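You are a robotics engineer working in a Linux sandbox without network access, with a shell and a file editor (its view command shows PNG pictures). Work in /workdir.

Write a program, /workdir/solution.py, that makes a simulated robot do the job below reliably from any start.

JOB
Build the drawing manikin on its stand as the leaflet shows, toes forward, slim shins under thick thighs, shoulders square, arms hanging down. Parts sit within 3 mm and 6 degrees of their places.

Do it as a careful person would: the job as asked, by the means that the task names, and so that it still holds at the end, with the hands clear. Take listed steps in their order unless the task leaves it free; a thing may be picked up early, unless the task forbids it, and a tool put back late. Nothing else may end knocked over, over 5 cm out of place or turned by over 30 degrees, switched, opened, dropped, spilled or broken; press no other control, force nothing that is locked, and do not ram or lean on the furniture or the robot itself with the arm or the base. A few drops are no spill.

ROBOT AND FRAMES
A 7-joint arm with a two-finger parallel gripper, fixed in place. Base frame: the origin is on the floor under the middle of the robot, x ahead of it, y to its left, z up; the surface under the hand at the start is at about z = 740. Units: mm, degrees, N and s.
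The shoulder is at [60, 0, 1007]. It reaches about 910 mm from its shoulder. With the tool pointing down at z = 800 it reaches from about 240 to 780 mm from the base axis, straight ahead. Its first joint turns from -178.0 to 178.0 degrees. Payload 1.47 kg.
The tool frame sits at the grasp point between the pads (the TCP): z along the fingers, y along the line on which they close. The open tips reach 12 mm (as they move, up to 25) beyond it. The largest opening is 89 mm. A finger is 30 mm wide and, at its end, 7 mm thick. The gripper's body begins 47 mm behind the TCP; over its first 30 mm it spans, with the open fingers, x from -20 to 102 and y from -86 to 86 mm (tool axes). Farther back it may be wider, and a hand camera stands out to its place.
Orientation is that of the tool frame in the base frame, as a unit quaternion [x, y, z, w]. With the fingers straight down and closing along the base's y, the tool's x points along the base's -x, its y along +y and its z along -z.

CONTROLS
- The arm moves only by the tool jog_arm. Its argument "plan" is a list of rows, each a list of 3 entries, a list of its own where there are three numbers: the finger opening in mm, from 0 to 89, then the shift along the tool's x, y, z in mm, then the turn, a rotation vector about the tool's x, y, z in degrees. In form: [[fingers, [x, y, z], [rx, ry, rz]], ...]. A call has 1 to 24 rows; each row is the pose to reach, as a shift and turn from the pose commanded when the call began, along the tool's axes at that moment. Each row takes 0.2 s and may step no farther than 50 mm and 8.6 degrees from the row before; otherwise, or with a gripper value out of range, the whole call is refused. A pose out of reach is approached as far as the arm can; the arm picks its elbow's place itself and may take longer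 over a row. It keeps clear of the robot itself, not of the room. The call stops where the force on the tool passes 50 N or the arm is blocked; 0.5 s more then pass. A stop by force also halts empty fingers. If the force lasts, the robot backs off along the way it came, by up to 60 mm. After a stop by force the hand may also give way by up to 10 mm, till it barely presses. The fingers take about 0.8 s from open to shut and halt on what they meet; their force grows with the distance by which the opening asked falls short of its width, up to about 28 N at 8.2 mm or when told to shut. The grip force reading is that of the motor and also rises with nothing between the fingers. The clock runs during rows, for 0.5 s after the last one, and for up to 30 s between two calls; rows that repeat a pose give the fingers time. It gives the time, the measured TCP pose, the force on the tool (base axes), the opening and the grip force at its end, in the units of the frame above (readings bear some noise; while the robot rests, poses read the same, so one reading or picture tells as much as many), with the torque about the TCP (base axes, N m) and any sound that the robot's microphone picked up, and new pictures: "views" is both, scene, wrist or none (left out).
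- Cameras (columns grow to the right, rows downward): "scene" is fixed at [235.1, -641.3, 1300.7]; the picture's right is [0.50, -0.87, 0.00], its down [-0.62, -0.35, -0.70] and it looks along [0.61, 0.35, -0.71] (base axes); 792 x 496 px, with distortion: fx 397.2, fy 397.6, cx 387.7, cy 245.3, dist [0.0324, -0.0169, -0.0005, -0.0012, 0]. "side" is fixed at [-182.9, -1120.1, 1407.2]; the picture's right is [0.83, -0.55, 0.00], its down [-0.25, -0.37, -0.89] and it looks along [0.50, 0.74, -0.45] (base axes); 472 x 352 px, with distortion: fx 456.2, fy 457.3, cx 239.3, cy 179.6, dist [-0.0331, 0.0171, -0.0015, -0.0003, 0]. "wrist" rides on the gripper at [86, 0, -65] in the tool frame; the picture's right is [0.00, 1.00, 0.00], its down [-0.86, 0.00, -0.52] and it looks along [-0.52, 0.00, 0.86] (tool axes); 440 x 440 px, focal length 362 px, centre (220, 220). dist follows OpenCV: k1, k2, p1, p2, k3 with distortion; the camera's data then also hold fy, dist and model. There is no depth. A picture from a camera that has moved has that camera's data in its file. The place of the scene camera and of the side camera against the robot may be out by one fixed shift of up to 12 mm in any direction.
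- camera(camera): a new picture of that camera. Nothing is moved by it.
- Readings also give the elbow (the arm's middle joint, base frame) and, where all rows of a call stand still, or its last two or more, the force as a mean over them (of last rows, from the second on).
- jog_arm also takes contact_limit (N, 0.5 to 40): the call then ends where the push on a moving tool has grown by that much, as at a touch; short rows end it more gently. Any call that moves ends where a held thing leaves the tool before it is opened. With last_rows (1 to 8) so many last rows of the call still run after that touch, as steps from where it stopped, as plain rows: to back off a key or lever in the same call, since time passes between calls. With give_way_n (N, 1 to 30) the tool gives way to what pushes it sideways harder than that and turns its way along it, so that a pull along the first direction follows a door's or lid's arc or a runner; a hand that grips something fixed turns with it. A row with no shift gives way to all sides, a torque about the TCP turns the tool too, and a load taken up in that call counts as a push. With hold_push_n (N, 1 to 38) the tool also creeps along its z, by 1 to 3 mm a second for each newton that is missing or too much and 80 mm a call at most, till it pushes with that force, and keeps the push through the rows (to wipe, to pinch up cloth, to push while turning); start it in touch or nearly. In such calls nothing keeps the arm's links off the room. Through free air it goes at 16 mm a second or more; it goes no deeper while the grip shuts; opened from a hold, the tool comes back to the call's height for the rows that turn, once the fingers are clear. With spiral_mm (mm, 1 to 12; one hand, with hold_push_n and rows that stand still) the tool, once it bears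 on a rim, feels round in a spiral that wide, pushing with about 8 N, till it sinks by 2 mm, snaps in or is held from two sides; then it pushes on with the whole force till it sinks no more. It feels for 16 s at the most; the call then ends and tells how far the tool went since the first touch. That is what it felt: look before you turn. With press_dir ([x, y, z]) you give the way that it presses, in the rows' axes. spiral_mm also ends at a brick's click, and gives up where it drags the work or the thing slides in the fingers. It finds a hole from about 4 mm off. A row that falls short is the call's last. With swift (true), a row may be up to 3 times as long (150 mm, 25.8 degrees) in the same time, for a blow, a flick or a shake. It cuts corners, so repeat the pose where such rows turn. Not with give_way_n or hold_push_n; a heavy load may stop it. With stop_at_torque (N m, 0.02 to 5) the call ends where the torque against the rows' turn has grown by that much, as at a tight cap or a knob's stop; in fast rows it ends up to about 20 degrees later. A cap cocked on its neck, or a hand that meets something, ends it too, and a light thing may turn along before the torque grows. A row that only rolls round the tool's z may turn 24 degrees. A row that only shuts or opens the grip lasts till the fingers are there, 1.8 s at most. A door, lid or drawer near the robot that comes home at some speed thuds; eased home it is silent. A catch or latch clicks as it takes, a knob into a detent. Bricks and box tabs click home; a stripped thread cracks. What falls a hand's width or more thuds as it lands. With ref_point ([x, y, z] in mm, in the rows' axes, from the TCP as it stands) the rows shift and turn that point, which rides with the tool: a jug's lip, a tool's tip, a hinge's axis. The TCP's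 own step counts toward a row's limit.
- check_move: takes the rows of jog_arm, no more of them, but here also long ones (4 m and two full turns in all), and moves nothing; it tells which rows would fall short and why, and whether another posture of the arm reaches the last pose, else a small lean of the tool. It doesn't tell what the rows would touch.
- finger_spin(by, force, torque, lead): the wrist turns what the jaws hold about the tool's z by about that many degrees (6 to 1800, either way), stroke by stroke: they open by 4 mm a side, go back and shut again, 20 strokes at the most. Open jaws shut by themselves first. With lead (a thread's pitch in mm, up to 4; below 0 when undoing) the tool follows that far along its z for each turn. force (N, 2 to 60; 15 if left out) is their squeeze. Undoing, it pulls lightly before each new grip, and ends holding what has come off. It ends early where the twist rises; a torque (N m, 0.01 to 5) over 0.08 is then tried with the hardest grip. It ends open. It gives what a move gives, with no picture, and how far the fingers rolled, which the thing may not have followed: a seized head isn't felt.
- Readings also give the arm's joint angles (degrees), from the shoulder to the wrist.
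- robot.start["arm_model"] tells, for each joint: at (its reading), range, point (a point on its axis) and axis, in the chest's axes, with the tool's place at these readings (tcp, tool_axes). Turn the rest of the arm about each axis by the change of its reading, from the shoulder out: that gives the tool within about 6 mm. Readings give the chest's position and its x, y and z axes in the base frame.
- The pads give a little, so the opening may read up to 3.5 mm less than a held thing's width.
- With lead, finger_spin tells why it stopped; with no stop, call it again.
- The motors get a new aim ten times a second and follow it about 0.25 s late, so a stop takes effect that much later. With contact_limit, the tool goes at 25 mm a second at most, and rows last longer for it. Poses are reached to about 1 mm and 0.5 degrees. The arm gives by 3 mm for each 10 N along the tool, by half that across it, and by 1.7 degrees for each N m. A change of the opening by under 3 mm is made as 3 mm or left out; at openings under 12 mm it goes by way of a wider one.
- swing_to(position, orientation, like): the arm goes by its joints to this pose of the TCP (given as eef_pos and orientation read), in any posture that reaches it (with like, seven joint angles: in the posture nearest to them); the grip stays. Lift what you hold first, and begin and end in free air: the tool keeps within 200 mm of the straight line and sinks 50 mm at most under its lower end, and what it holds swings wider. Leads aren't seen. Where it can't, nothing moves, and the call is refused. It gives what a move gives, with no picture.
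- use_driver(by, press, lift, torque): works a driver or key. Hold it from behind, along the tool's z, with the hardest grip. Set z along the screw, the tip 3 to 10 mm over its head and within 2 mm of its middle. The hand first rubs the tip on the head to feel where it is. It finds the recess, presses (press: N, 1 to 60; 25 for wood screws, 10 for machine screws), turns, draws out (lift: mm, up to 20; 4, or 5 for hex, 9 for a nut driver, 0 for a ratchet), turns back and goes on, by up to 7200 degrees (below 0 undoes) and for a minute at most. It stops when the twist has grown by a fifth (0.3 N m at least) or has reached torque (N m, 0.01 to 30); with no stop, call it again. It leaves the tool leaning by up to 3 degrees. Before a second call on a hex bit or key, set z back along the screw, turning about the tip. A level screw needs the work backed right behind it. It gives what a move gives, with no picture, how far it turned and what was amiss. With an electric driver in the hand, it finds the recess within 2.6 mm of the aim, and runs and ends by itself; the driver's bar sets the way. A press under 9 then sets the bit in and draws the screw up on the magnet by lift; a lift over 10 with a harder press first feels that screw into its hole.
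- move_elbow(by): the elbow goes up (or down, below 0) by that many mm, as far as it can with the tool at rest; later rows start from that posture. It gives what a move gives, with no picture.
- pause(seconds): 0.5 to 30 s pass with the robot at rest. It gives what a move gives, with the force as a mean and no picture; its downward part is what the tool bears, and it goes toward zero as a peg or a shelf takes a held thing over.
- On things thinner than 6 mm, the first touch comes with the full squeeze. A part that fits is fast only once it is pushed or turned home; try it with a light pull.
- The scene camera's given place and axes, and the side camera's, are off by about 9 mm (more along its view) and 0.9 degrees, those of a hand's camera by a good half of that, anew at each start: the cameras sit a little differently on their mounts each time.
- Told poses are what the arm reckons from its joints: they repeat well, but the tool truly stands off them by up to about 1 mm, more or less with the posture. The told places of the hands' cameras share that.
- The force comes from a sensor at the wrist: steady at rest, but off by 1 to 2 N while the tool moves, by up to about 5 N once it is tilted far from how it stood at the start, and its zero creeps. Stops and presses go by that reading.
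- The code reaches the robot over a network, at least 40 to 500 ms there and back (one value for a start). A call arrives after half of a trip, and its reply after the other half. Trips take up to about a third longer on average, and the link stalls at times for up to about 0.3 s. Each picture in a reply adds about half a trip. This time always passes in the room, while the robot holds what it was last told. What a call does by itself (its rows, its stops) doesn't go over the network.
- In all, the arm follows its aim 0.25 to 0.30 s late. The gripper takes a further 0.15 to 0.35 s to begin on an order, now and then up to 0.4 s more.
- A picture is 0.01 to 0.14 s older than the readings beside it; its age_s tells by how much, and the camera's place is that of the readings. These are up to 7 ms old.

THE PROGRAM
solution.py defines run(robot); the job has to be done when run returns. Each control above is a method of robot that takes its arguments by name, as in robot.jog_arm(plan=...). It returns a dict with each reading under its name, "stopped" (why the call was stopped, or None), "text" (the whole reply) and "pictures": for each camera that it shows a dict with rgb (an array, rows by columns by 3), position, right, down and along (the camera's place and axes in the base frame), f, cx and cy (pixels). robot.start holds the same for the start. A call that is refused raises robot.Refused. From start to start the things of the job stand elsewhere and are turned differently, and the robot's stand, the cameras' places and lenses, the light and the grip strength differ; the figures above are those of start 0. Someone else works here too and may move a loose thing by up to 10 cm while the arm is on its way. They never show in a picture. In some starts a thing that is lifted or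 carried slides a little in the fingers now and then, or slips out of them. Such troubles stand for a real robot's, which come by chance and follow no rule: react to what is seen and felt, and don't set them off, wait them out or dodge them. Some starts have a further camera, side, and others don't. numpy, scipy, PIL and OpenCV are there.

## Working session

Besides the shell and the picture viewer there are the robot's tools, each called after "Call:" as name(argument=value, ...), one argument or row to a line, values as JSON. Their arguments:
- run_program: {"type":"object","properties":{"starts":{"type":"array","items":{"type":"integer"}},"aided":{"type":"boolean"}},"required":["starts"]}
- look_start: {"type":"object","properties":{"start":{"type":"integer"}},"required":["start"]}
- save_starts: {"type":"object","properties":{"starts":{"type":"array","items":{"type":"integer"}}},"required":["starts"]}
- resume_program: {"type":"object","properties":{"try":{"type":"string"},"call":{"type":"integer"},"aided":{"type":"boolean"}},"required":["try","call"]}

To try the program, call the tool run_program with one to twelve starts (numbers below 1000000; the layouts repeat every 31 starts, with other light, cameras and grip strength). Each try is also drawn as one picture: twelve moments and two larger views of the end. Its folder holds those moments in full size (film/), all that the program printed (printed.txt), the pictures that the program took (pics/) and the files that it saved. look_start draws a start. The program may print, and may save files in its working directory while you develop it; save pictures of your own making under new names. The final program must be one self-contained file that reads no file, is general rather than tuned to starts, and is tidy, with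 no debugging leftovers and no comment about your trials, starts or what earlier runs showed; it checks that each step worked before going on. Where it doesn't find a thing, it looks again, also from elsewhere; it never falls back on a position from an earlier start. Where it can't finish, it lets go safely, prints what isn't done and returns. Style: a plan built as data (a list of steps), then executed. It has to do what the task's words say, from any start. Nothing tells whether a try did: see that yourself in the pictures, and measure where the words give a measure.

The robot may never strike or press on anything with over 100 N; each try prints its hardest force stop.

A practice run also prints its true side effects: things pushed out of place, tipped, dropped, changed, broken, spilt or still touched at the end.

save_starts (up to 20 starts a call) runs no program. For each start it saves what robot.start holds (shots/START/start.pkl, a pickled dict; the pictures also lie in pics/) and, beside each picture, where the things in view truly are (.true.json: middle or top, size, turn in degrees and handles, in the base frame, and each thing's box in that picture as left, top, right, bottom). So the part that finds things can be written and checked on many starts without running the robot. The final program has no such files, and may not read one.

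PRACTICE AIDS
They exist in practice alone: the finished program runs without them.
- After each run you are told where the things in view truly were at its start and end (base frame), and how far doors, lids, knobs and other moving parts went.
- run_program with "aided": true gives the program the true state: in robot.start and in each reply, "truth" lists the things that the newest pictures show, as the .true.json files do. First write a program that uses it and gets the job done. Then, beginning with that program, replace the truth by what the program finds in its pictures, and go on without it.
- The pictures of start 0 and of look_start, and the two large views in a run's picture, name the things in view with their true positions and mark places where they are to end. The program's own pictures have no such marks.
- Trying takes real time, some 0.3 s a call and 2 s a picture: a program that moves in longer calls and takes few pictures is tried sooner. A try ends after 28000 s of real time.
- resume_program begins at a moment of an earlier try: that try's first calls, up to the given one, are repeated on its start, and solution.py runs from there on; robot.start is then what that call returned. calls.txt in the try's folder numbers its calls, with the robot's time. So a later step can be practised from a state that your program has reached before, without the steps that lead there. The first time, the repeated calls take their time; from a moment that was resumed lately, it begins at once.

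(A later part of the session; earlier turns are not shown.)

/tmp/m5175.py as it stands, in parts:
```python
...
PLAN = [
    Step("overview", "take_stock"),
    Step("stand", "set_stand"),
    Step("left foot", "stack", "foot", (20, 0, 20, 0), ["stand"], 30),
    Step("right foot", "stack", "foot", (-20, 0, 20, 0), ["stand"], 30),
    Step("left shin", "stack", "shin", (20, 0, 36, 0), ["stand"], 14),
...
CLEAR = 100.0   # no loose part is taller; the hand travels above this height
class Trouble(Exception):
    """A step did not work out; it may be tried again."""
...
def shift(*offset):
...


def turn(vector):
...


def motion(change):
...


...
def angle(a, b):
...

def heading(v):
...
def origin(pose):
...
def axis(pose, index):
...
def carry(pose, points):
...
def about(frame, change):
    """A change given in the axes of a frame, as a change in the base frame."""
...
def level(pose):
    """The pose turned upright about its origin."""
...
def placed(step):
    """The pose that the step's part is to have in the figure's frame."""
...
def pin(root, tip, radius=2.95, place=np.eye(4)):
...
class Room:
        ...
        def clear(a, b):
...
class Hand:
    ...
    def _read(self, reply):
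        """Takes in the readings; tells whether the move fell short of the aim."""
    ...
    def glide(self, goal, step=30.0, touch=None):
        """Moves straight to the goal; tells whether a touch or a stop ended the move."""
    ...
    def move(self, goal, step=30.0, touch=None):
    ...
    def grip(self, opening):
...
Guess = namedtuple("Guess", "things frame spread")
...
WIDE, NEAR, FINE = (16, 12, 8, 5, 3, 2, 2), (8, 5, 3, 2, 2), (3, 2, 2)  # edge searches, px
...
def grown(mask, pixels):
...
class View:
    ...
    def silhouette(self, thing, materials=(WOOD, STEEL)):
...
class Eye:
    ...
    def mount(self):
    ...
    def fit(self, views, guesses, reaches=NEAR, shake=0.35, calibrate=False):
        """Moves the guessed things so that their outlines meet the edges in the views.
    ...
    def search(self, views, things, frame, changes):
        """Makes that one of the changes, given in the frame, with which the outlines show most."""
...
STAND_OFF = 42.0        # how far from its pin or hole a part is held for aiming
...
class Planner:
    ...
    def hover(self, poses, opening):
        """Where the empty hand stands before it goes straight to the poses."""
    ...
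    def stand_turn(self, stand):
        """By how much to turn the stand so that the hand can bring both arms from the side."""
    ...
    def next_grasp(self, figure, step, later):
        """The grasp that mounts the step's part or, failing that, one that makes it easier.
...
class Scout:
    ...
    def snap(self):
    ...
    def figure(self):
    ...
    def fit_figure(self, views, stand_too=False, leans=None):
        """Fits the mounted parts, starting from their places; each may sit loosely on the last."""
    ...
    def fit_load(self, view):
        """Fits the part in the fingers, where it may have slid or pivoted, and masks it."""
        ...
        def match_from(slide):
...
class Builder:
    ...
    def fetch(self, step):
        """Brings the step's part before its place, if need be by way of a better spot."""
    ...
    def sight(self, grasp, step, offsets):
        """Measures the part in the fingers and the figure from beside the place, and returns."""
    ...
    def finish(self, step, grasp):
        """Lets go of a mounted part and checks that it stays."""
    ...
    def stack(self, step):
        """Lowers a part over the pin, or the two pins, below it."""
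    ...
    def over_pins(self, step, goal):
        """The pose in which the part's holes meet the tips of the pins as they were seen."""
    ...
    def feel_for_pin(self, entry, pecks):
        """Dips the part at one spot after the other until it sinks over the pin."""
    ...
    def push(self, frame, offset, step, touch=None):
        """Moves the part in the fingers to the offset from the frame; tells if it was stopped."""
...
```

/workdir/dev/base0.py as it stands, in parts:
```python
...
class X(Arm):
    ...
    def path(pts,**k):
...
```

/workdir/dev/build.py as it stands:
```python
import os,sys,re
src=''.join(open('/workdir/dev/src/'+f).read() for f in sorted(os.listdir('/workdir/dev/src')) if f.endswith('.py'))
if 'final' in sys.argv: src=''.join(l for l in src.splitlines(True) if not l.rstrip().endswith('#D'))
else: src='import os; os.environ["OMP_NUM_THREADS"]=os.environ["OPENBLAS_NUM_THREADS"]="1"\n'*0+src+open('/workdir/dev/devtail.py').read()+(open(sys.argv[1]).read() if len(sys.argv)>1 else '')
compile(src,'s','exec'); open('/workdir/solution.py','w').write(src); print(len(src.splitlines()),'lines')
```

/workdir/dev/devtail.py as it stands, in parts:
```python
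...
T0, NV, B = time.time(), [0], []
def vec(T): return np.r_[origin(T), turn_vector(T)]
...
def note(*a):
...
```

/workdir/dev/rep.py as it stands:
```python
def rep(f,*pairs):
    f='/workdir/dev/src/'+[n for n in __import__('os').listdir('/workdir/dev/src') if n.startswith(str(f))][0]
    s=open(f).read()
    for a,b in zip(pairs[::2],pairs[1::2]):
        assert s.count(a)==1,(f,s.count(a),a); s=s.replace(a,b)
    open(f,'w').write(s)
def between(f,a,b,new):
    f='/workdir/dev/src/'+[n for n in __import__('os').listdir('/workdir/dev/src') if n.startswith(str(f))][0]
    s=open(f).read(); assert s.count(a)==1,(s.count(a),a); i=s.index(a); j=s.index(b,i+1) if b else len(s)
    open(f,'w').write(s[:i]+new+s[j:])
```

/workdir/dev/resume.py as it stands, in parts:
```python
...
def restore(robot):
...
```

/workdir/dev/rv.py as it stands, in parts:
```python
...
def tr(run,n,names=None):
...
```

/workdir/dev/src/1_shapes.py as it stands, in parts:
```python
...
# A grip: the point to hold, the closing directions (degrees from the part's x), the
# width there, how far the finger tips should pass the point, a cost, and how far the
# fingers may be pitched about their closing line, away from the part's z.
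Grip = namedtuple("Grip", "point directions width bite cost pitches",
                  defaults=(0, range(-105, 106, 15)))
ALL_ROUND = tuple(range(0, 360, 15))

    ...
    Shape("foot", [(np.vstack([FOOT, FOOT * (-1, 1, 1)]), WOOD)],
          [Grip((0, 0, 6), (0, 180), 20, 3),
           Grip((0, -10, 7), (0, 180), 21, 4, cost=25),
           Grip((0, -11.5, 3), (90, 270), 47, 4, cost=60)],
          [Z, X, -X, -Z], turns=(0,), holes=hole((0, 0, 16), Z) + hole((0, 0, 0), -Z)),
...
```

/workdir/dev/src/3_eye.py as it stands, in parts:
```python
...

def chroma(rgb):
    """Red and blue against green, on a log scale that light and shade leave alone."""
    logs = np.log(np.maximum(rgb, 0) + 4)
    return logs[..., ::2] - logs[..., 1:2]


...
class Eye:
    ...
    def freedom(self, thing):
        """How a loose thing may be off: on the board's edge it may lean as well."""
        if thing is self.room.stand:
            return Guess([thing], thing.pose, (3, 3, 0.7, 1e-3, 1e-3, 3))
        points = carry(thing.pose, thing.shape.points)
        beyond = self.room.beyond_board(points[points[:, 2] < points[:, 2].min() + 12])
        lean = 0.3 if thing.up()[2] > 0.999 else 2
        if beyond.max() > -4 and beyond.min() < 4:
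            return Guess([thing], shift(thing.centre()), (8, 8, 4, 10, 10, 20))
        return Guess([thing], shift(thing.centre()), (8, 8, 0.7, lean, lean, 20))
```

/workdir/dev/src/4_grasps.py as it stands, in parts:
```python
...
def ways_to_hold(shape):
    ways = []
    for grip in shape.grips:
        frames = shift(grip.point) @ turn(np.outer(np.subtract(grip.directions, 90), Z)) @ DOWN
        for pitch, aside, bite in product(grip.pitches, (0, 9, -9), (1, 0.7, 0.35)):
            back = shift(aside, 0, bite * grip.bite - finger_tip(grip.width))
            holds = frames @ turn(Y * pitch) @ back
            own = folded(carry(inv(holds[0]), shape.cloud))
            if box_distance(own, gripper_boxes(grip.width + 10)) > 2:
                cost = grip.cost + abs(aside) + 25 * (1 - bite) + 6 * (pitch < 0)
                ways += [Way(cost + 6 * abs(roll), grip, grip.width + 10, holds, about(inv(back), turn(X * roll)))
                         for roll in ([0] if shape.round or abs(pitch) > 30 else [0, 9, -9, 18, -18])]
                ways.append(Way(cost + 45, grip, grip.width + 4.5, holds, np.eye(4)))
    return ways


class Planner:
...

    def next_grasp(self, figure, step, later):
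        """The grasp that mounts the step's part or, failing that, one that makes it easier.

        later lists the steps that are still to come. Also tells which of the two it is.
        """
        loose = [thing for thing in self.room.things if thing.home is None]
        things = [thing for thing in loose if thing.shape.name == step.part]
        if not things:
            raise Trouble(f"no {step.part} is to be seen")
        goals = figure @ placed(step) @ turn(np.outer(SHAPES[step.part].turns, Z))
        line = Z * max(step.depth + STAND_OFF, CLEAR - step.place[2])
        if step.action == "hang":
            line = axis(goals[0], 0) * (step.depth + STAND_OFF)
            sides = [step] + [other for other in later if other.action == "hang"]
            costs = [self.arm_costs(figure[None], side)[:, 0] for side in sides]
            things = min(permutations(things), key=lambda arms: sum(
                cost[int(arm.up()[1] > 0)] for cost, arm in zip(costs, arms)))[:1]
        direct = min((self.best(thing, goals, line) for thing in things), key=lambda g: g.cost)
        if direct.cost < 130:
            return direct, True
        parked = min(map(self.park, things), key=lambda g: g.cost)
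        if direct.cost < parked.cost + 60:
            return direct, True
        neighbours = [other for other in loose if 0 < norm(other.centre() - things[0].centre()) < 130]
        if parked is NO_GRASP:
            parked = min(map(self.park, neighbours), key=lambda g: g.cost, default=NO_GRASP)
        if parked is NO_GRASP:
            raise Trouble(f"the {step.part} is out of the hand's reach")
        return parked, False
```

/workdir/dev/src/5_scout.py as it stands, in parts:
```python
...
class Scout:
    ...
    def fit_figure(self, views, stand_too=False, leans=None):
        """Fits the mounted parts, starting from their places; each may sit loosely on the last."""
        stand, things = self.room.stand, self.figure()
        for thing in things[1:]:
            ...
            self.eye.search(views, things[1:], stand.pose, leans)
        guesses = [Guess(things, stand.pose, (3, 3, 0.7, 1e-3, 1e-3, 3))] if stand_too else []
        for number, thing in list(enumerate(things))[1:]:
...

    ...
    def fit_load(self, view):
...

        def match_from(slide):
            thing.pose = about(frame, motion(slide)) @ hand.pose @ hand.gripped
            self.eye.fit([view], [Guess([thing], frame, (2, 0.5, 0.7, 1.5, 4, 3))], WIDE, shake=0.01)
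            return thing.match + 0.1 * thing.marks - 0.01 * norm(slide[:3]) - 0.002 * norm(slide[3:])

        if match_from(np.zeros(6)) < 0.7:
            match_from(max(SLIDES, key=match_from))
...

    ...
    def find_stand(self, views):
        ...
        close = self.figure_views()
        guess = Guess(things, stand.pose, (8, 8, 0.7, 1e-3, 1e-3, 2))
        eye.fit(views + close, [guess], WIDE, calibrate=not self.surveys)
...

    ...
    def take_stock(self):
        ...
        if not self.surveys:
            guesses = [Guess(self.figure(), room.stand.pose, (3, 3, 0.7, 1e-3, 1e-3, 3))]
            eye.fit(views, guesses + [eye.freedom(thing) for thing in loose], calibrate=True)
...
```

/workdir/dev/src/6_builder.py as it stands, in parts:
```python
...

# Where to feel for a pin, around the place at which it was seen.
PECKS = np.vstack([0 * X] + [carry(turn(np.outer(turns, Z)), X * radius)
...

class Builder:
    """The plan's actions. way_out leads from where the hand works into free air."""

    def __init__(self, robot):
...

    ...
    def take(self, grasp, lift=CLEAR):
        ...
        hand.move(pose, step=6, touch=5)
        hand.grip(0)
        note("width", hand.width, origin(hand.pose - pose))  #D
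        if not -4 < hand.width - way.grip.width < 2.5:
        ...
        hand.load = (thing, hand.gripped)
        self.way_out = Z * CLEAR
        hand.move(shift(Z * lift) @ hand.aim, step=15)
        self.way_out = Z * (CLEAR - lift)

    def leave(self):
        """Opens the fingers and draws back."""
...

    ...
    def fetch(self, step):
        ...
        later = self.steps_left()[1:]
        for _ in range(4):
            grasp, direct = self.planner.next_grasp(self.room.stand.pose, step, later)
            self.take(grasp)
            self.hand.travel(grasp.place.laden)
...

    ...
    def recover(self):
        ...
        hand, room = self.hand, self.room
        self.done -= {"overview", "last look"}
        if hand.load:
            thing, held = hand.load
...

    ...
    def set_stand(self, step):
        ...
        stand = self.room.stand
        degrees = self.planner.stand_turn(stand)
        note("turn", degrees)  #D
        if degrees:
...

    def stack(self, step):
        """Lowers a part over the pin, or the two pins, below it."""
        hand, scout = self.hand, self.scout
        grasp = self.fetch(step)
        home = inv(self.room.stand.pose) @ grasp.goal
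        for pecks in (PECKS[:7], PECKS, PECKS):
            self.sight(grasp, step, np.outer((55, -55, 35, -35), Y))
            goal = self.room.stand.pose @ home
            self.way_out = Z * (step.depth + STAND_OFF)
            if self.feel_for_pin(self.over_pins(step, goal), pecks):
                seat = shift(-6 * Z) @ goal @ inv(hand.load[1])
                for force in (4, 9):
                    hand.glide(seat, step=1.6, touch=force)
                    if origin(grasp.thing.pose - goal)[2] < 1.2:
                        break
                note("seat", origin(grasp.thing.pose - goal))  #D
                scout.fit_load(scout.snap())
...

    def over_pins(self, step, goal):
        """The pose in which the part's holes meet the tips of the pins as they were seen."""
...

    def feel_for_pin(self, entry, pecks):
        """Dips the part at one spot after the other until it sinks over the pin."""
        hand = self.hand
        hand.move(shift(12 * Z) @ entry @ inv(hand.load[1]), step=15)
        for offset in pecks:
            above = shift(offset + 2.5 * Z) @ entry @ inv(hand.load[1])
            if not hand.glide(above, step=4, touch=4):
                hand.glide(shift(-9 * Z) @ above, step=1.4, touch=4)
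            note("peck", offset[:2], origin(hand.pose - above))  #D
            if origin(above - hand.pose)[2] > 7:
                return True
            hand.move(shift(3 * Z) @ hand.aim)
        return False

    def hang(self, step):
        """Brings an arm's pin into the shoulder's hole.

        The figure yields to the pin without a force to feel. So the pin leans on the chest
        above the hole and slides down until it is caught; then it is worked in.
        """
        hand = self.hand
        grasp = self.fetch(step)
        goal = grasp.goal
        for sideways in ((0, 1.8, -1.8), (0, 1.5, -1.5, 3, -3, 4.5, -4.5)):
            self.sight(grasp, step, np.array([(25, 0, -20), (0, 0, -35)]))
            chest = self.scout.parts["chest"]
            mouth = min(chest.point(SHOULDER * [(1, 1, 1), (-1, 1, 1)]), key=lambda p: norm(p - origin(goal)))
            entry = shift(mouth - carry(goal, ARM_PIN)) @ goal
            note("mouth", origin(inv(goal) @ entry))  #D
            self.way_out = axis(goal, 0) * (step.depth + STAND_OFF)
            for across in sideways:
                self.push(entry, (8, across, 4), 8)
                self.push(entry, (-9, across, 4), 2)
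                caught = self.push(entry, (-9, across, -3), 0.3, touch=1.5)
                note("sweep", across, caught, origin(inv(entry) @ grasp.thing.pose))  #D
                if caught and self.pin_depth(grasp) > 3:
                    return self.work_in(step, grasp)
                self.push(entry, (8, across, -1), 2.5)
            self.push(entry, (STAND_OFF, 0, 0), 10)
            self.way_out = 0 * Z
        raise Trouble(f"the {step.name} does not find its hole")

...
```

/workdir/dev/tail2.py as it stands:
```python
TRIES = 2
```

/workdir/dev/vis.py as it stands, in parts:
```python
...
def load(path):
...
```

View /tmp/a.png

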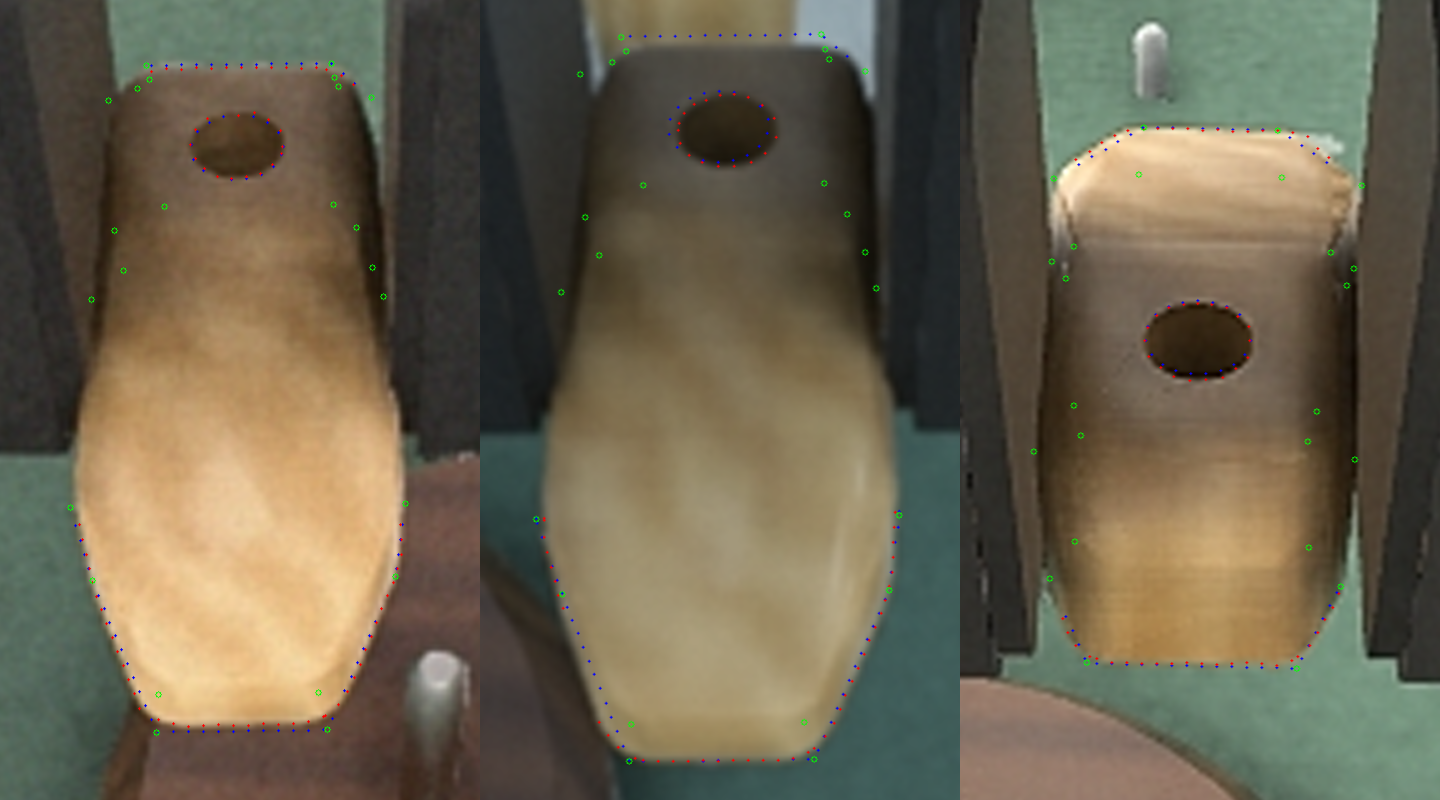

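```bash
cd /workdir/dev; cat > tmp/b1.py <<'E'
def run(robot):
    b = restore(robot); h, s, e = b.hand, b.scout, b.scout.eye
    e.error = motion(np.array([-6.06,0.32,-7.78,-0.84,-0.19,0.09]))
    step = PLAN[2]; t = h.load[0]; stand = b.room.stand
    def look():
        v = s.snap(); t.pose = level(h.pose @ h.gripped)
        e.fit([v], [Guess([t], t.pose, (3, 3, .01, .01, .01, 3))], WIDE, shake=0.01); h.load = (t, inv(h.pose) @ t.pose)
        v.blocked |= grown(v.silhouette(t), 4); s.fit_figure([v], stand_too=True); note("look", vec(h.load[1]), vec(stand.pose))
    def force():
        r = robot.pause(seconds=0.5); h._read(r); return np.array(r["ft_force"]), np.array(r["ft_torque"])
    for tilt, dx, dy in ((0, 0, 0), (0, 0, 1), (0, 0, -1), (0, 1, 0), (1.5, 0, 0), (-1.5, 0, 0), (3, 0, 0), (-3, 0, 0)):
        look(); goal = stand.pose @ placed(step); H = inv(h.load[1]); F0, T0 = force()
        entry = goal @ shift(dx, dy, 30) @ turn(X * tilt)
        h.move(shift(4 * Z) @ entry @ H, step=15)
        seat = shift(-33 * Z) @ entry @ H
        for f in (4, 9):
            h.glide(seat, step=2, touch=f); F, T = force()
            note(tilt, dx, dy, f, vec(inv(goal) @ t.pose), (F - F0) @ goal[:3, :3], (T - T0) @ goal[:3, :3] * 100)
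            if origin(t.pose - goal)[2] < 2: break
        h.move(shift(Z * origin(entry - t.pose)[2] + 4 * Z) @ h.aim, step=5)
        h.move(shift(80 * Z) @ goal @ H, step=25)
    look()
E
python resume.py 023_0 23 tmp/b1.py
```

```text
1725 lines
try 023_start0 call 94
```

Call:
resume_program(
  try="023_start0",
  call=94,
  aided=true,
)

```text
start 0: the program ran to its end; ended at 311 s after 83 calls; force stops 0; side effects: manikin foot is still touched; picture: runs/025_start0/film.png
truly, at the start (base frame, mm): manikin stand middle [458.0, -176.0, 774.0], turned 94.0 degrees; manikin foot middle [310.0, 126.0, 757.0], turned -130.0 degrees; manikin shin middle [404.0, 42.0, 791.0], turned 139.0 degrees; manikin thigh middle [295.0, 29.0, 795.0], turned -84.0 degrees; manikin foot middle [404.0, -459.0, 757.0], turned 100.0 degrees; manikin shin middle [330.0, -166.0, 791.0], turned 21.0 degrees; manikin thigh middle [584.0, -65.0, 795.0], turned -3.0 degrees; manikin hips middle [454.0, 19.0, 783.0], turned -85.0 degrees; manikin waist ball middle [442.0, 213.0, 759.0], turned 168.0 degrees; manikin chest middle [540.0, -409.0, 787.0], turned 141.0 degrees; manikin head middle [578.0, -288.0, 775.0], turned -145.0 degrees; manikin arm middle [434.0, 264.0, 757.0], turned 91.0 degrees; manikin arm middle [452.0, -509.0, 757.0], turned -89.0 degrees; manikin work board middle [441.0, -123.0, 750.0], turned -89.0 degrees; manikin leaflet middle [764.0, -80.0, 873.0], turned -80.0 degrees
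truly, at the end (base frame, mm): manikin stand middle [459.0, -173.0, 774.0], turned 145.0 degrees; manikin foot middle [466.0, -198.0, 860.0], turned -35.0 degrees; manikin shin middle [404.0, 42.0, 791.0], turned 139.0 degrees; manikin thigh middle [295.0, 29.0, 795.0], turned -84.0 degrees; manikin foot middle [404.0, -459.0, 757.0], turned 100.0 degrees; manikin shin middle [330.0, -166.0, 791.0], turned 21.0 degrees; manikin thigh middle [584.0, -65.0, 795.0], turned -3.0 degrees; manikin hips middle [454.0, 19.0, 783.0], turned -85.0 degrees; manikin waist ball middle [442.0, 213.0, 759.0], turned 168.0 degrees; manikin chest middle [540.0, -409.0, 787.0], turned 141.0 degrees; manikin head middle [578.0, -288.0, 775.0], turned -145.0 degrees; manikin arm middle [434.0, 264.0, 757.0], turned 91.0 degrees; manikin arm middle [452.0, -509.0, 757.0], turned -89.0 degrees; manikin work board middle [441.0, -123.0, 750.0], turned -89.0 degrees; manikin leaflet middle [764.0, -80.0, 873.0], turned -80.0 degrees
```

```bash
cd /workdir/dev; cat ../runs/025_start0/notes.txt; python -c "
from rv import *
for n in range(1,10): print(tr('025_0',n,['foot','stand'])[:2])"
```

```text
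 220   1 look [  -0.91    0.14   27.96 -126.41  127.99   -0.05] [ 458.28 -173.67  748.63   -0.      0.    -36.02]
 233   1 0 0 0 4 [ 0.17  0.14 31.1  -0.   -0.    0.07] [-0.42  0.07  0.1 ] [-0.07 -5.    1.  ]
 241   1 0 0 0 9 [ 0.01  0.58 26.4  -0.05 -0.1   0.07] [-0.14  0.02 -0.1 ] [-0.44 -2.79  1.  ]
 249   2 look [  -1.3     0.39   27.96 -125.97  128.47   -0.23] [ 458.24 -174.    748.68   -0.      0.    -35.61]
 260   2 0 0 1 4 [-0.26  2.33 26.55 -0.    0.    0.07] [-0.05  0.58  0.  ] [-8.83 -1.41 -0.  ]
 271   2 0 0 1 9 [ 0.09  1.84 13.55 -0.    0.    0.07] [ 0.35 -0.49  0.5 ] [-5.12  3.71  1.  ]
 279   3 look [  -2.63    0.37   27.96 -125.66  128.73   -0.05] [ 458.97 -173.42  748.58   -0.      0.    -34.91]
 293   3 0 0 -1 4 [ 0.02 -0.58 13.55 -0.05 -0.1  -0.37] [ 0.12 -0.52  0.5 ] [4.92 3.43 0.  ]
 300   3 0 0 -1 9 [-0.17 -0.6  12.75 -0.16 -0.05  0.04] [-0.33 -0.23  0.3 ] [ 2.29 -3.28  1.  ]
 308   4 look [  -2.56    0.41   27.97 -125.7   128.79    0.17] [ 458.82 -173.7   748.85   -0.      0.    -34.26]
 322   4 0 1 0 4 [ 0.47 -0.78 12.49  0.06  0.1   0.32] [ 0.06 -0.08  0.4 ] [0.53 2.78 1.  ]
 329   4 0 1 0 9 [ 0.83 -0.72 12.49  0.   -0.    0.32] [ 0.11 -0.17  0.5 ] [3.87 1.43 1.  ]
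 337   5 look [  -2.49    0.43   27.97  125.51 -128.72   -0.11] [ 458.9  -173.43  748.73   -0.      0.    -34.33]
 351   5 1.50 0 0 4 [ 0.12 -0.21 13.29  1.64 -0.11  0.03] [-0.03 -0.14 -0.  ] [ 0.56 -0.83  1.  ]
 358   5 1.50 0 0 9 [ 0.52  0.13 12.99  1.58 -0.21  0.03] [-0.17 -0.11  0.3 ] [-2.74 -3.08 -0.  ]
 366   6 look [  -2.23    0.09   27.98  126.53 -127.66   -0.51] [ 459.16 -173.27  748.73   -0.      0.    -34.21]
 378   6 -1.50 0 0 4 [-0.57  0.21 12.75 -1.73  0.4   0.16] [-0.19 -0.25  0.1 ] [ 3.08 -2.75  1.  ]
 385   6 -1.50 0 0 9 [-0.13  0.29 12.05 -1.74  0.15  0.01] [ 0.22 -0.33 -0.  ] [3.31 2.25 0.  ]
 393   7 look [  -2.63    0.61   27.99  124.87 -129.12   -0.55] [ 458.9  -173.1   748.6    -0.      0.    -33.98]
 407   7 3 0 0 4 [-0.94 -0.25 14.34  3.13 -0.02 -0.2 ] [-0.28  0.41  0.6 ] [-6.92 -2.25 -0.  ]
 415   7 3 0 0 9 [-0.42  0.64 13.93  3.07 -0.12 -0.2 ] [-0.06  0.44  0.2 ] [-7.21 -0.04 -0.  ]
 422   8 look [  -2.07    0.62   27.99  125.1  -128.85   -0.95] [ 458.94 -173.08  748.78   -0.      0.    -33.79]
 437   8 -3 0 0 4 [-0.34 -0.4  12.77 -2.67 -0.1  -0.  ] [0.06 0.28 0.3 ] [-5.55  1.1   0.  ]
 444   8 -3 0 0 9 [-0.15 -0.15 11.57 -3.07  0.13 -0.  ] [0.22 0.03 0.3 ] [-4.44  3.04  0.  ]
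 452   9 look [  -2.62    0.35   27.99  125.46 -128.45   -0.78] [ 458.78 -173.36  748.8    -0.      0.    -33.78]
[('stand', [458.0, -174.0, 774.0], 144.0, 0), ('foot', [467.0, -194.0, 856.0], -35.0, 0)]
[('stand', [458.0, -174.0, 774.0], 144.0, 0), ('foot', [467.0, -194.0, 858.0], -37.0, 21)]
[('stand', [459.0, -174.0, 774.0], 145.0, 0), ('foot', [466.0, -198.0, 860.0], -37.0, 53)]
[('stand', [459.0, -174.0, 774.0], 145.0, 0), ('foot', [464.0, -199.0, 859.0], -36.0, 50)]
[('stand', [459.0, -174.0, 774.0], 145.0, 0), ('foot', [465.0, -199.0, 860.0], -36.0, 50)]
[('stand', [459.0, -174.0, 774.0], 145.0, 0), ('foot', [465.0, -198.0, 859.0], -36.0, 49)]
[('stand', [458.0, -173.0, 774.0], 145.0, 0), ('foot', [465.0, -198.0, 860.0], -35.0, 52)]
[('stand', [459.0, -173.0, 774.0], 145.0, 0), ('foot', [466.0, -198.0, 860.0], -36.0, 47)]
[('stand', [459.0, -173.0, 774.0], 145.0, 0), ('foot', [466.0, -198.0, 860.0], -35.0, 53)]
```

```bash
cd /workdir/dev; export OMP_NUM_THREADS=1; grep -v "patch\|filled\|peck" ../runs/023_start0/notes.txt | cut -c1-150 | tail -n +19 | head -32; echo; grep -v "patch\|filled\|peck" ../runs/023_start6/notes.txt | cut -c1-150 | tail -n +22; python -c "
from rv import *
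for n in range(27,34): print(n,tr('023_0',n,['stand']),tr('023_6',n,['stand']))"
```

```text
 422  26 sight 3 ((stand [ 0. -0.  0.  0.  0. -0.] 0.99 893.00))
 422  26 pins [ 0.  0. 30.] 0
 488  26 seat [-0.49 -1.11 21.12]
 493  27 load foot [ 0.21  0.92 -0.57  0.49 -0.91  0.13] 0.82 0.57 60.00
 493  27 seated [ 0.53 -1.81 21.4   1.18 -0.04 -0.17]
 503  28 load foot [ 0.76  0.91 -0.42  0.58 -0.47  0.32] 0.90 0.63 60.00
 508  29 load foot [ 0.57  1.   -0.56  0.23 -1.16 -0.01] 0.82 0.63 60.00
 513  30 load foot [ 0.27  0.83 -0.48  0.36 -1.13  0.16] 0.90 0.63 52.00
 513  30 sight 3 ((stand [ 0.  0.  0.  0. -0.  0.] 0.98 901.00))
 513  30 pins [ 0.  0. 30.] 0
 557  30 seat [-0.94  0.11 22.99]
 562  31 load foot [ 0.42  1.   -1.14  0.65 -4.2   0.42] 0.75 0.57 60.00
 562  31 seated [-0.9   0.12 23.68  3.35 -0.39 -0.28]
 568  31 TROUBLE the left foot does not go on its pin
 574  32 load foot [ 0.31  1.15 -0.98  0.66 -3.91  0.52] 0.80 0.63 51.00
 605  32 STEP overview
 712  46 stock [-6.29 -1.13 -8.37 -0.7  -0.23  0.01] [ 439.06 -122.87  749.  ] [607.09 -74.21 748.44  -0.     0.    34.49] () (stand)
 712  46 STEP left foot
 764  47 take foot 23.14 7.50 [ -0.     0.    28.89 127.28 127.28  -0.  ] [0.36 0.23 0.07] 1.00 63.00
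 771  47 width 20.50 [0.25 0.04 0.3 ]
 789  48 load foot [-1.81 -1.65  0.72 -0.08 -0.75 -0.39] 1.00 0.63 38.00
 842  50 take foot 23.27 7.50 [ -0.     0.    28.89 127.28 127.28  -0.  ] [-0.04  0.06  0.08] 1.00 64.00
 849  50 width 20.50 [0.26 0.08 0.12]
 857  51 load foot [ 0.08 -0.75  0.82 -0.71 -0.65  0.78] 0.94 0.63 36.00
 910  53 take foot 24.17 7.50 [ -0.     0.    28.89 127.28 127.28  -0.  ] [-0.01  0.03  0.08] 1.00 64.00
 917  53 width 20.50 [ 0.35  0.13 -0.04]
 926  54 load foot [-0.49 -1.33  0.76 -0.53 -0.58  0.35] 0.89 0.63 37.00
 977  56 take foot 26.32 7.50 [ -0.     0.    28.89 127.28 127.28  -0.  ] [-0.05  0.08  0.1 ] 1.00 64.00
 985  56 width 20.50 [ 0.22 -0.03 -0.1 ]
 993  57 load foot [-0.15 -1.04  0.75 -0.14 -0.41  0.89] 0.95 0.63 37.00
1016  58 TROUBLE there is no good grip on the foot

 393  27 sight 3 ((stand [ 0.  0.  0.  0. -0. -0.] 0.95 1016.00))
 393  27 pins [ 0.  0. 30.] 0
 442  27 seat [-1.34  0.37 21.09]
 447  28 load foot [-1.13 -1.38  0.01  0.61  3.61  0.18] 0.90 0.62 29.00
 447  28 seated [-0.28 -1.28 21.59  4.37  0.11  0.34]
 458  29 load foot [-1.3  -1.22  0.37  0.58  3.63  0.1 ] 0.95 0.62 38.00
 464  30 load foot [-1.29 -1.12  0.25  0.5   3.56  0.51] 0.92 0.62 36.00
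 470  31 load foot [-0.93 -1.26  0.12  0.45  1.8   0.22] 1.00 0.55 22.00
 470  31 sight 3 ((stand [ 0.  0.  0. -0. -0.  0.] 0.04 960.00))
 470  31 TROUBLE the figure is not as it was left
 476  32 load foot [-0.93 -1.26  0.07  0.48  1.78  1.04] 0.96 0.55 23.00
 503  32 STEP overview
 569  46 TROUBLE the stand is not to be made out
 572  46 STEP overview
 639  60 TROUBLE the stand is not to be made out
27 [('stand', [457.0, -175.0, 774.0], 143.0, 0)] [('stand', [391.0, 433.0, 774.0], 81.0, 0)]
28 [('stand', [457.0, -175.0, 774.0], 143.0, 0)] [('stand', [391.0, 433.0, 774.0], 81.0, 0)]
29 [('stand', [457.0, -175.0, 774.0], 143.0, 0)] [('stand', [385.0, 377.0, 830.0], 77.0, 6)]
30 [('stand', [457.0, -175.0, 774.0], 143.0, 0)] [('stand', [402.0, 486.0, 829.0], 76.0, 7)]
31 [('stand', [456.0, -173.0, 774.0], 143.0, 0)] [('stand', [394.0, 431.0, 829.0], 74.0, 7)]
32 [('stand', [459.0, -174.0, 821.0], 140.0, 6)] [('stand', [395.0, 430.0, 829.0], 72.0, 8)]
33 [('stand', [612.0, -73.0, 772.0], -138.0, 8)] [('stand', [283.0, 459.0, 789.0], 114.0, 19)]
```

```bash
cd /workdir/dev; export OMP_NUM_THREADS=1; cat > tmp/e1.py <<'E'
import sys; sys.path.insert(0,'/workdir/dev')
from rep import *
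rep(1,'''# width there, how far the finger tips should pass the point, a cost, and how far the
# fingers may be pitched about their closing line, away from the part's z.
Grip = namedtuple("Grip", "point directions width bite cost pitches",
                  defaults=(0, range(-105, 106, 15)))
''','''# width there, how far the finger tips should pass the point, a cost, how far the fingers
# may be pitched about their closing line, and how far aside from the point they may be.
Grip = namedtuple("Grip", "point directions width bite cost pitches asides",
                  defaults=(0, range(-105, 106, 15), (0, 9, -9)))
''','''          [Grip((0, 0, 6), (0, 180), 20, 3),
           Grip((0, -10, 7), (0, 180), 21, 4, cost=25),
''','''          [Grip((0, 9, 6), (0, 180), 19.7, 3, pitches=range(-30, 31, 15), asides=[0]),
           Grip((0, 0, 6), (0, 180), 20.4, 3, cost=35, asides=[0]),
           Grip((0, -10, 7), (0, 180), 21, 4, cost=60),
''','''(90, 270), 47, 4, cost=60)]''','''(90, 270), 47, 4, cost=70)]''')
rep(4,'''product(grip.pitches, (0, 9, -9), (1, 0.7, 0.35))''','''product(grip.pitches, grip.asides, (1, 0.7, 0.35))''',
'''    def next_grasp(self, figure, step, later):''','''    def next_grasp(self, figure, step, later, patience):''',
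'''        later lists the steps that are still to come. Also tells which of the two it is.
''','''        later lists the steps that are still to come; patience is the highest cost of a
        grasp that is taken without more ado. Also tells which of the two it is.
''','direct.cost < 130','direct.cost < patience')
rep(3,'''            return Guess([thing], thing.pose, (3, 3, 0.7, 1e-3, 1e-3, 3))
''','''            return Guess([thing], thing.pose, STANDING)
''','''(8, 8, 0.7, lean, lean, 20))''','''(8, 8, lean / 4, lean, lean, 20))''','''        lean = 0.3 if''','''        lean = 0.1 if''',
'''

def chroma(rgb)''','''STANDING = (8, 8, 1e-3, 1e-3, 1e-3, 3)      # the spread of the stand on the board


def chroma(rgb)''')
rep(5,'''[Guess(things, stand.pose, (3, 3, 0.7, 1e-3, 1e-3, 3))] if''','''[Guess(things, stand.pose, STANDING)] if''',
'''Guess(things, stand.pose, (8, 8, 0.7, 1e-3, 1e-3, 2))''','''Guess(things, stand.pose, STANDING)''',
'''room.stand.pose, (3, 3, 0.7, 1e-3, 1e-3, 3))]''','''room.stand.pose, STANDING)]''',
'''        def match_from(slide):
            thing.pose = about(frame, motion(slide)) @ hand.pose @ hand.gripped
            self.eye.fit([view], [Guess([thing], frame, (2, 0.5, 0.7, 1.5, 4, 3))], WIDE, shake=0.01)
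''','''        def match_from(slide, pivot=4):
            thing.pose = about(frame, motion(slide)) @ hand.pose @ hand.gripped
            self.eye.fit([view], [Guess([thing], frame, (2, 0.5, 0.4, 1, pivot, 2))], WIDE, shake=0.01)
''','''match_from(np.zeros(6)) < 0.7''','''match_from(np.zeros(6), 0.6) < 0.7''')
between(6,'# Where to feel','\n\nclass Builder','''# Where to feel for a pin, around the place at which it was seen; x is the camera's bearing.
PECKS = np.vstack([np.zeros((2, 3))] + [carry(turn(np.outer(turns, Z)), X * radius) for radius, turns in (
    (1.5, (0, 180, 60, 240, 120, 300)), (2.9, (0, 180, 36, 216, 144, 324, 72, 252, 108, 288)))])
''')
rep(6,'''        for _ in range(4):
            grasp, direct = self.planner.next_grasp(self.room.stand.pose, step, later)
''','''        for patience in (130, 250, np.inf, np.inf):
            grasp, direct = self.planner.next_grasp(self.room.stand.pose, step, later, patience)
''','''        self.done -= {"overview", "last look"}
''','''        self.done.clear()
''','''        degrees = self.planner.stand_turn(stand)
''','''        if len(self.scout.parts) > 1:
            return
        degrees = self.planner.stand_turn(stand)
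''')
between(6,'    def stack(self','    def over_pins','''    def stack(self, step):
        """Lowers a part over the pin, or the two pins, below it."""
        hand = self.hand
        grasp = self.fetch(step)
        home = inv(self.room.stand.pose) @ grasp.goal
        for pecks in (PECKS[:8], PECKS, PECKS):
            self.sight(grasp, step, np.outer((55, -55, 35, -35), Y))
            grasp = grasp._replace(goal=self.room.stand.pose @ home)
            self.way_out = Z * (step.depth + STAND_OFF)
            if self.feel_for_pin(self.over_pins(step, grasp.goal), pecks) and self.seat(step, grasp):
                return self.finish(step, grasp)
            hand.move(shift(Z * origin(grasp.place.pose + shift(self.way_out) - hand.aim)[2]) @ hand.aim, step=6)
            self.way_out = 0 * Z
        raise Trouble(f"the {step.name} does not go on its pin")

''')
between(6,'    def feel_for_pin','    def hang','''    def feel_for_pin(self, entry, pecks):
        """Dips the part at one spot after the other until it sinks over the pin.

        The camera can't tell well how far off the part is; the first touch does.
        """
        hand = self.hand
        pose = entry @ inv(hand.load[1])
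        ray = origin(entry - pose @ self.scout.eye.mount())
        hand.move(shift(12 * Z) @ pose, step=15)
        for number, offset in enumerate(carry(turn(Z * heading(ray)), pecks)):
            if not hand.glide(shift(offset + 2.5 * Z) @ pose, step=3, touch=3):
                hand.glide(shift(offset - 6.5 * Z) @ pose, step=0.75, touch=3)
            height = origin(hand.pose - pose)[2]
            note("peck", pecks[number][:2], origin(hand.pose - pose) @ turn(Z * heading(ray))[:3, :3])  #D
            if height < -4.5:
                return True
            hand.move(shift(Z * max(2.5 - height, 2.5)) @ hand.aim)
            if number == 0:
                pose = shift(ray / min(ray[2], -norm(ray) / 2) * np.clip(height, -1.5, 6)) @ pose
        return False

    def seat(self, step, grasp):
        """Pushes the part down its pin; tells whether it is on it.

        A part that binds is never pulled back, for it would lift the figure.
        """
        hand, thing, goal = self.hand, grasp.thing, grasp.goal
        for force in (4, 6, 9, 14):
            beside = origin(thing.pose - goal) * (1, 1, 0)
            self.push(shift(beside / 2) @ goal, (0, 0, -5), 1.2, touch=force)
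            note("seat", force, vec(inv(goal) @ thing.pose))  #D
            self.scout.fit_load(self.scout.snap())
            error = inv(goal) @ thing.pose
            note("seated", vec(error))  #D
            if norm(origin(error)[:2]) > 4 or angle(axis(error, 2), Z) > 9:
                return False
            if origin(error)[2] < 2:
                return True
            if force > 4:
                self.regrip(step, grasp)
        self.leave()
        raise Trouble(f"the {step.name} binds on its pin")

    def regrip(self, step, grasp):
        """Lets the part settle on its pin, and takes it anew."""
        hand, eye, thing = self.hand, self.scout.eye, grasp.thing
        hand.load = None
        hand.grip(hand.width + 8)
        self.way_out = origin(self.planner.hover(hand.aim[None], hand.opening)[0] - hand.aim)
        view, thing.pose = self.scout.snap(), grasp.goal
        eye.search([view], [thing], grasp.goal, shift(np.outer(np.arange(0, step.depth, 0.7), Z)))
        eye.fit([view], [Guess([thing], thing.pose, (0.7, 0.7, 2, 0.1, 0.1, 10))], WIDE)
        note("regrip", vec(inv(grasp.goal) @ thing.pose), thing.match)  #D
        if thing.match < 0.4:
            raise Trouble(f"the {step.name} did not stay on its pin")
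        hand.move(thing.pose @ grasp.hold, step=3, touch=4)
        self.close_on(grasp, np.eye(4))

''')
between(6,'''        hand.grip(0)
        note("width"''','''        self.way_out = Z * CLEAR
        hand.move(shift(Z * lift)''','''        self.close_on(grasp, way.roll)
''')
rep(6,'''    def leave(self):''','''    def close_on(self, grasp, roll):
        """Closes the fingers, which centre the part between them and right it by roll."""
        hand, thing, way = self.hand, grasp.thing, grasp.way
        hand.grip(0)
        note("width", hand.width, origin(hand.pose - hand.aim))  #D
        if not -4 < hand.width - way.grip.width < 2.5:
            hand.grip(way.opening)
            raise Trouble(f"the fingers missed the {thing.shape.name}")
        held = roll @ inv(hand.pose) @ thing.pose
        hand.gripped = shift(-Y * carry(held, way.grip.point)[1]) @ held
        hand.load = (thing, hand.gripped)

    def leave(self):''')
E
python tmp/e1.py; grep -n "next_grasp" tmp/t2.py; python build.py tail2.py
```

```text
16:                g,direct=pl.next_grasp(stand.pose,p,PLAN[i+1:])
1733 lines
```

Call:
run_program(
  starts=[0,2,5,6],
  aided=true,
)

```text
start 0: the program ran to its end; ended at 711 s after 386 calls; force stops 0; side effects: none; picture: runs/026_start0/film.png
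truly, at the start (base frame, mm): manikin stand middle [458.0, -176.0, 774.0], turned 94.0 degrees; manikin foot middle [310.0, 126.0, 757.0], turned -130.0 degrees; manikin shin middle [404.0, 42.0, 791.0], turned 139.0 degrees; manikin thigh middle [295.0, 29.0, 795.0], turned -84.0 degrees; manikin foot middle [404.0, -459.0, 757.0], turned 100.0 degrees; manikin shin middle [330.0, -166.0, 791.0], turned 21.0 degrees; manikin thigh middle [584.0, -65.0, 795.0], turned -3.0 degrees; manikin hips middle [454.0, 19.0, 783.0], turned -85.0 degrees; manikin waist ball middle [442.0, 213.0, 759.0], turned 168.0 degrees; manikin chest middle [540.0, -409.0, 787.0], turned 141.0 degrees; manikin head middle [578.0, -288.0, 775.0], turned -145.0 degrees; manikin arm middle [434.0, 264.0, 757.0], turned 91.0 degrees; manikin arm middle [452.0, -509.0, 757.0], turned -89.0 degrees; manikin work board middle [441.0, -123.0, 750.0], turned -89.0 degrees; manikin leaflet middle [764.0, -80.0, 873.0], turned -80.0 degrees
truly, at the end (base frame, mm): manikin stand middle [458.0, -175.0, 774.0], turned 143.0 degrees; manikin foot middle [466.0, -197.0, 777.0], turned -37.0 degrees; manikin shin middle [442.0, -163.0, 827.0], turned -59.0 degrees; manikin thigh middle [330.0, -59.0, 795.0], turned -136.0 degrees; manikin foot middle [435.0, -173.0, 777.0], turned -36.0 degrees; manikin shin middle [474.0, -187.0, 827.0], turned -1.0 degrees; manikin thigh middle [474.0, -187.0, 901.0], turned 146.0 degrees; manikin hips middle [454.0, 19.0, 783.0], turned -85.0 degrees; manikin waist ball middle [442.0, 213.0, 759.0], turned 168.0 degrees; manikin chest middle [540.0, -409.0, 787.0], turned 141.0 degrees; manikin head middle [578.0, -288.0, 775.0], turned -145.0 degrees; manikin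 arm middle [434.0, 261.0, 755.0], turned 91.0 degrees; manikin arm middle [452.0, -507.0, 755.0], turned -89.0 degrees; manikin work board middle [441.0, -123.0, 750.0], turned -89.0 degrees; manikin leaflet middle [764.0, -80.0, 873.0], turned -80.0 degrees
right thigh: a move was refused: it found no way there; nothing moved
right thigh: a move was refused: it found no way there; nothing moved
Not done: right thigh, hips, waist ball, chest, head, left arm, right arm

start 2: the program ran to its end; ended at 369 s after 211 calls; force stops 0; side effects: none; picture: runs/026_start2/film.png
truly, at the start (base frame, mm): manikin stand middle [617.0, 105.0, 774.0], turned 154.0 degrees; manikin foot middle [337.0, 342.0, 757.0], turned -108.0 degrees; manikin shin middle [105.0, 463.0, 791.0], turned 30.0 degrees; manikin thigh middle [302.0, 272.0, 795.0], turned -9.0 degrees; manikin foot middle [394.0, 375.0, 757.0], turned -163.0 degrees; manikin shin middle [609.0, -48.0, 791.0], turned -102.0 degrees; manikin thigh middle [721.0, 172.0, 795.0], turned 86.0 degrees; manikin hips middle [178.0, 424.0, 783.0], turned -175.0 degrees; manikin waist ball middle [376.0, 445.0, 759.0], turned -115.0 degrees; manikin chest middle [632.0, 253.0, 787.0], turned -60.0 degrees; manikin head middle [412.0, 192.0, 775.0], turned -117.0 degrees; manikin arm middle [155.0, 547.0, 757.0], turned 135.0 degrees; manikin arm middle [699.0, -1.0, 757.0], turned -45.0 degrees
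truly, at the end (base frame, mm): manikin stand middle [616.0, 106.0, 774.0], turned 154.0 degrees; manikin foot middle [250.0, 502.0, 757.0], turned -1.0 degrees; manikin shin middle [105.0, 463.0, 791.0], turned 30.0 degrees; manikin thigh middle [302.0, 272.0, 795.0], turned -9.0 degrees; manikin foot middle [629.0, 86.0, 777.0], turned -27.0 degrees; manikin shin middle [609.0, -48.0, 791.0], turned -102.0 degrees; manikin thigh middle [721.0, 172.0, 795.0], turned 86.0 degrees; manikin hips middle [178.0, 424.0, 783.0], turned -175.0 degrees; manikin waist ball middle [376.0, 445.0, 759.0], turned -115.0 degrees; manikin chest middle [632.0, 253.0, 787.0], turned -60.0 degrees; manikin head middle [412.0, 192.0, 775.0], turned -117.0 degrees; manikin arm middle [155.0, 548.0, 757.0], turned 135.0 degrees; manikin arm middle [699.0, -1.0, 757.0], turned -45.0 degrees; manikin work board middle [426.0, 272.0, 750.0], turned -45.0 degrees
right foot: the foot slipped in the fingers
right foot: the right foot does not go on its pin
Not done: right foot, left shin, right shin, left thigh, right thigh, hips, waist ball, chest, head, left arm, right arm

start 5: the program ran to its end; ended at 556 s after 290 calls; force stops 0; side effects: none; picture: runs/026_start5/film.png
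truly, at the start (base frame, mm): manikin stand middle [373.0, 455.0, 774.0], turned 61.0 degrees; manikin foot middle [268.0, 328.0, 757.0], turned 26.0 degrees; manikin shin middle [141.0, 471.0, 791.0], turned -107.0 degrees; manikin thigh middle [444.0, 330.0, 795.0], turned 167.0 degrees; manikin foot middle [320.0, 356.0, 757.0], turned 48.0 degrees; manikin shin middle [603.0, 170.0, 791.0], turned 141.0 degrees; manikin thigh middle [518.0, 82.0, 795.0], turned 111.0 degrees; manikin hips middle [245.0, 689.0, 783.0], turned 133.0 degrees; manikin waist ball middle [29.0, 589.0, 759.0], turned 179.0 degrees; manikin chest middle [399.0, 250.0, 787.0], turned 101.0 degrees; manikin head middle [530.0, 353.0, 775.0], turned 135.0 degrees; manikin arm middle [102.0, 660.0, 757.0], turned 136.0 degrees; manikin arm middle [656.0, 121.0, 757.0], turned -44.0 degrees
truly, at the end (base frame, mm): manikin stand middle [375.0, 454.0, 774.0], turned 87.0 degrees; manikin foot middle [219.0, 386.0, 757.0], turned 0.0 degrees; manikin shin middle [141.0, 471.0, 791.0], turned -107.0 degrees; manikin thigh middle [444.0, 330.0, 795.0], turned 167.0 degrees; manikin foot middle [320.0, 356.0, 757.0], turned 48.0 degrees; manikin shin middle [603.0, 170.0, 791.0], turned 141.0 degrees; manikin thigh middle [518.0, 82.0, 795.0], turned 111.0 degrees; manikin hips middle [245.0, 689.0, 783.0], turned 133.0 degrees; manikin waist ball middle [29.0, 589.0, 759.0], turned 179.0 degrees; manikin chest middle [399.0, 250.0, 787.0], turned 101.0 degrees; manikin head middle [530.0, 353.0, 775.0], turned 135.0 degrees; manikin arm middle [104.0, 659.0, 755.0], turned 136.0 degrees; manikin arm middle [654.0, 123.0, 755.0], turned -44.0 degrees; manikin work board middle [378.0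, 390.0, 750.0], turned -44.0 degrees
left foot: the left foot does not go on its pin
left foot: the left foot does not go on its pin
Not done: left foot, right foot, left shin, right shin, left thigh, right thigh, hips, waist ball, chest, head, left arm, right arm

start 6: the program ran to its end; ended at 740 s after 434 calls; force stops 0; side effects: none; picture: runs/026_start6/film.png
truly, at the start (base frame, mm): manikin stand middle [391.0, 432.0, 774.0], turned 111.0 degrees; manikin foot middle [-62.0, 583.0, 757.0], turned 154.0 degrees; manikin shin middle [126.0, 702.0, 791.0], turned 94.0 degrees; manikin thigh middle [123.0, 553.0, 795.0], turned -122.0 degrees; manikin foot middle [486.0, 188.0, 757.0], turned 163.0 degrees; manikin shin middle [306.0, 238.0, 791.0], turned 129.0 degrees; manikin thigh middle [343.0, 302.0, 795.0], turned 23.0 degrees; manikin hips middle [234.0, 450.0, 783.0], turned 22.0 degrees; manikin waist ball middle [254.0, 620.0, 759.0], turned -121.0 degrees; manikin chest middle [569.0, 281.0, 787.0], turned 84.0 degrees; manikin head middle [209.0, 299.0, 775.0], turned 31.0 degrees; manikin arm middle [9.0, 682.0, 757.0], turned 136.0 degrees; manikin arm middle [566.0, 145.0, 757.0], turned -44.0 degrees; manikin work board middle [286.0, 412.0, 750.0], turned -44.0 degrees
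truly, at the end (base frame, mm): manikin stand middle [391.0, 432.0, 774.0], turned 81.0 degrees; manikin foot middle [376.0, 414.0, 777.0], turned -99.0 degrees; manikin shin middle [127.0, 702.0, 791.0], turned 94.0 degrees; manikin thigh middle [123.0, 553.0, 795.0], turned -122.0 degrees; manikin foot middle [112.0, 425.0, 757.0], turned 46.0 degrees; manikin shin middle [306.0, 238.0, 791.0], turned 129.0 degrees; manikin thigh middle [343.0, 302.0, 795.0], turned 23.0 degrees; manikin hips middle [234.0, 450.0, 783.0], turned 22.0 degrees; manikin waist ball middle [254.0, 620.0, 759.0], turned -121.0 degrees; manikin chest middle [569.0, 281.0, 787.0], turned 84.0 degrees; manikin head middle [209.0, 299.0, 775.0], turned 31.0 degrees; manikin arm middle [11.0, 680.0, 755.0], turned 136.0 degrees; manikin arm middle [564.0, 147.0, 755.0], turned -44.0 degrees; manikin work board middle [286.0, 412.0, 750.0], turned -44.0 degrees
left foot: the left foot does not go on its pin
right foot: the right foot does not go on its pin
right foot: the right foot does not go on its pin
Not done: right foot, left shin, right shin, left thigh, right thigh, hips, waist ball, chest, head, left arm, right arm
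```

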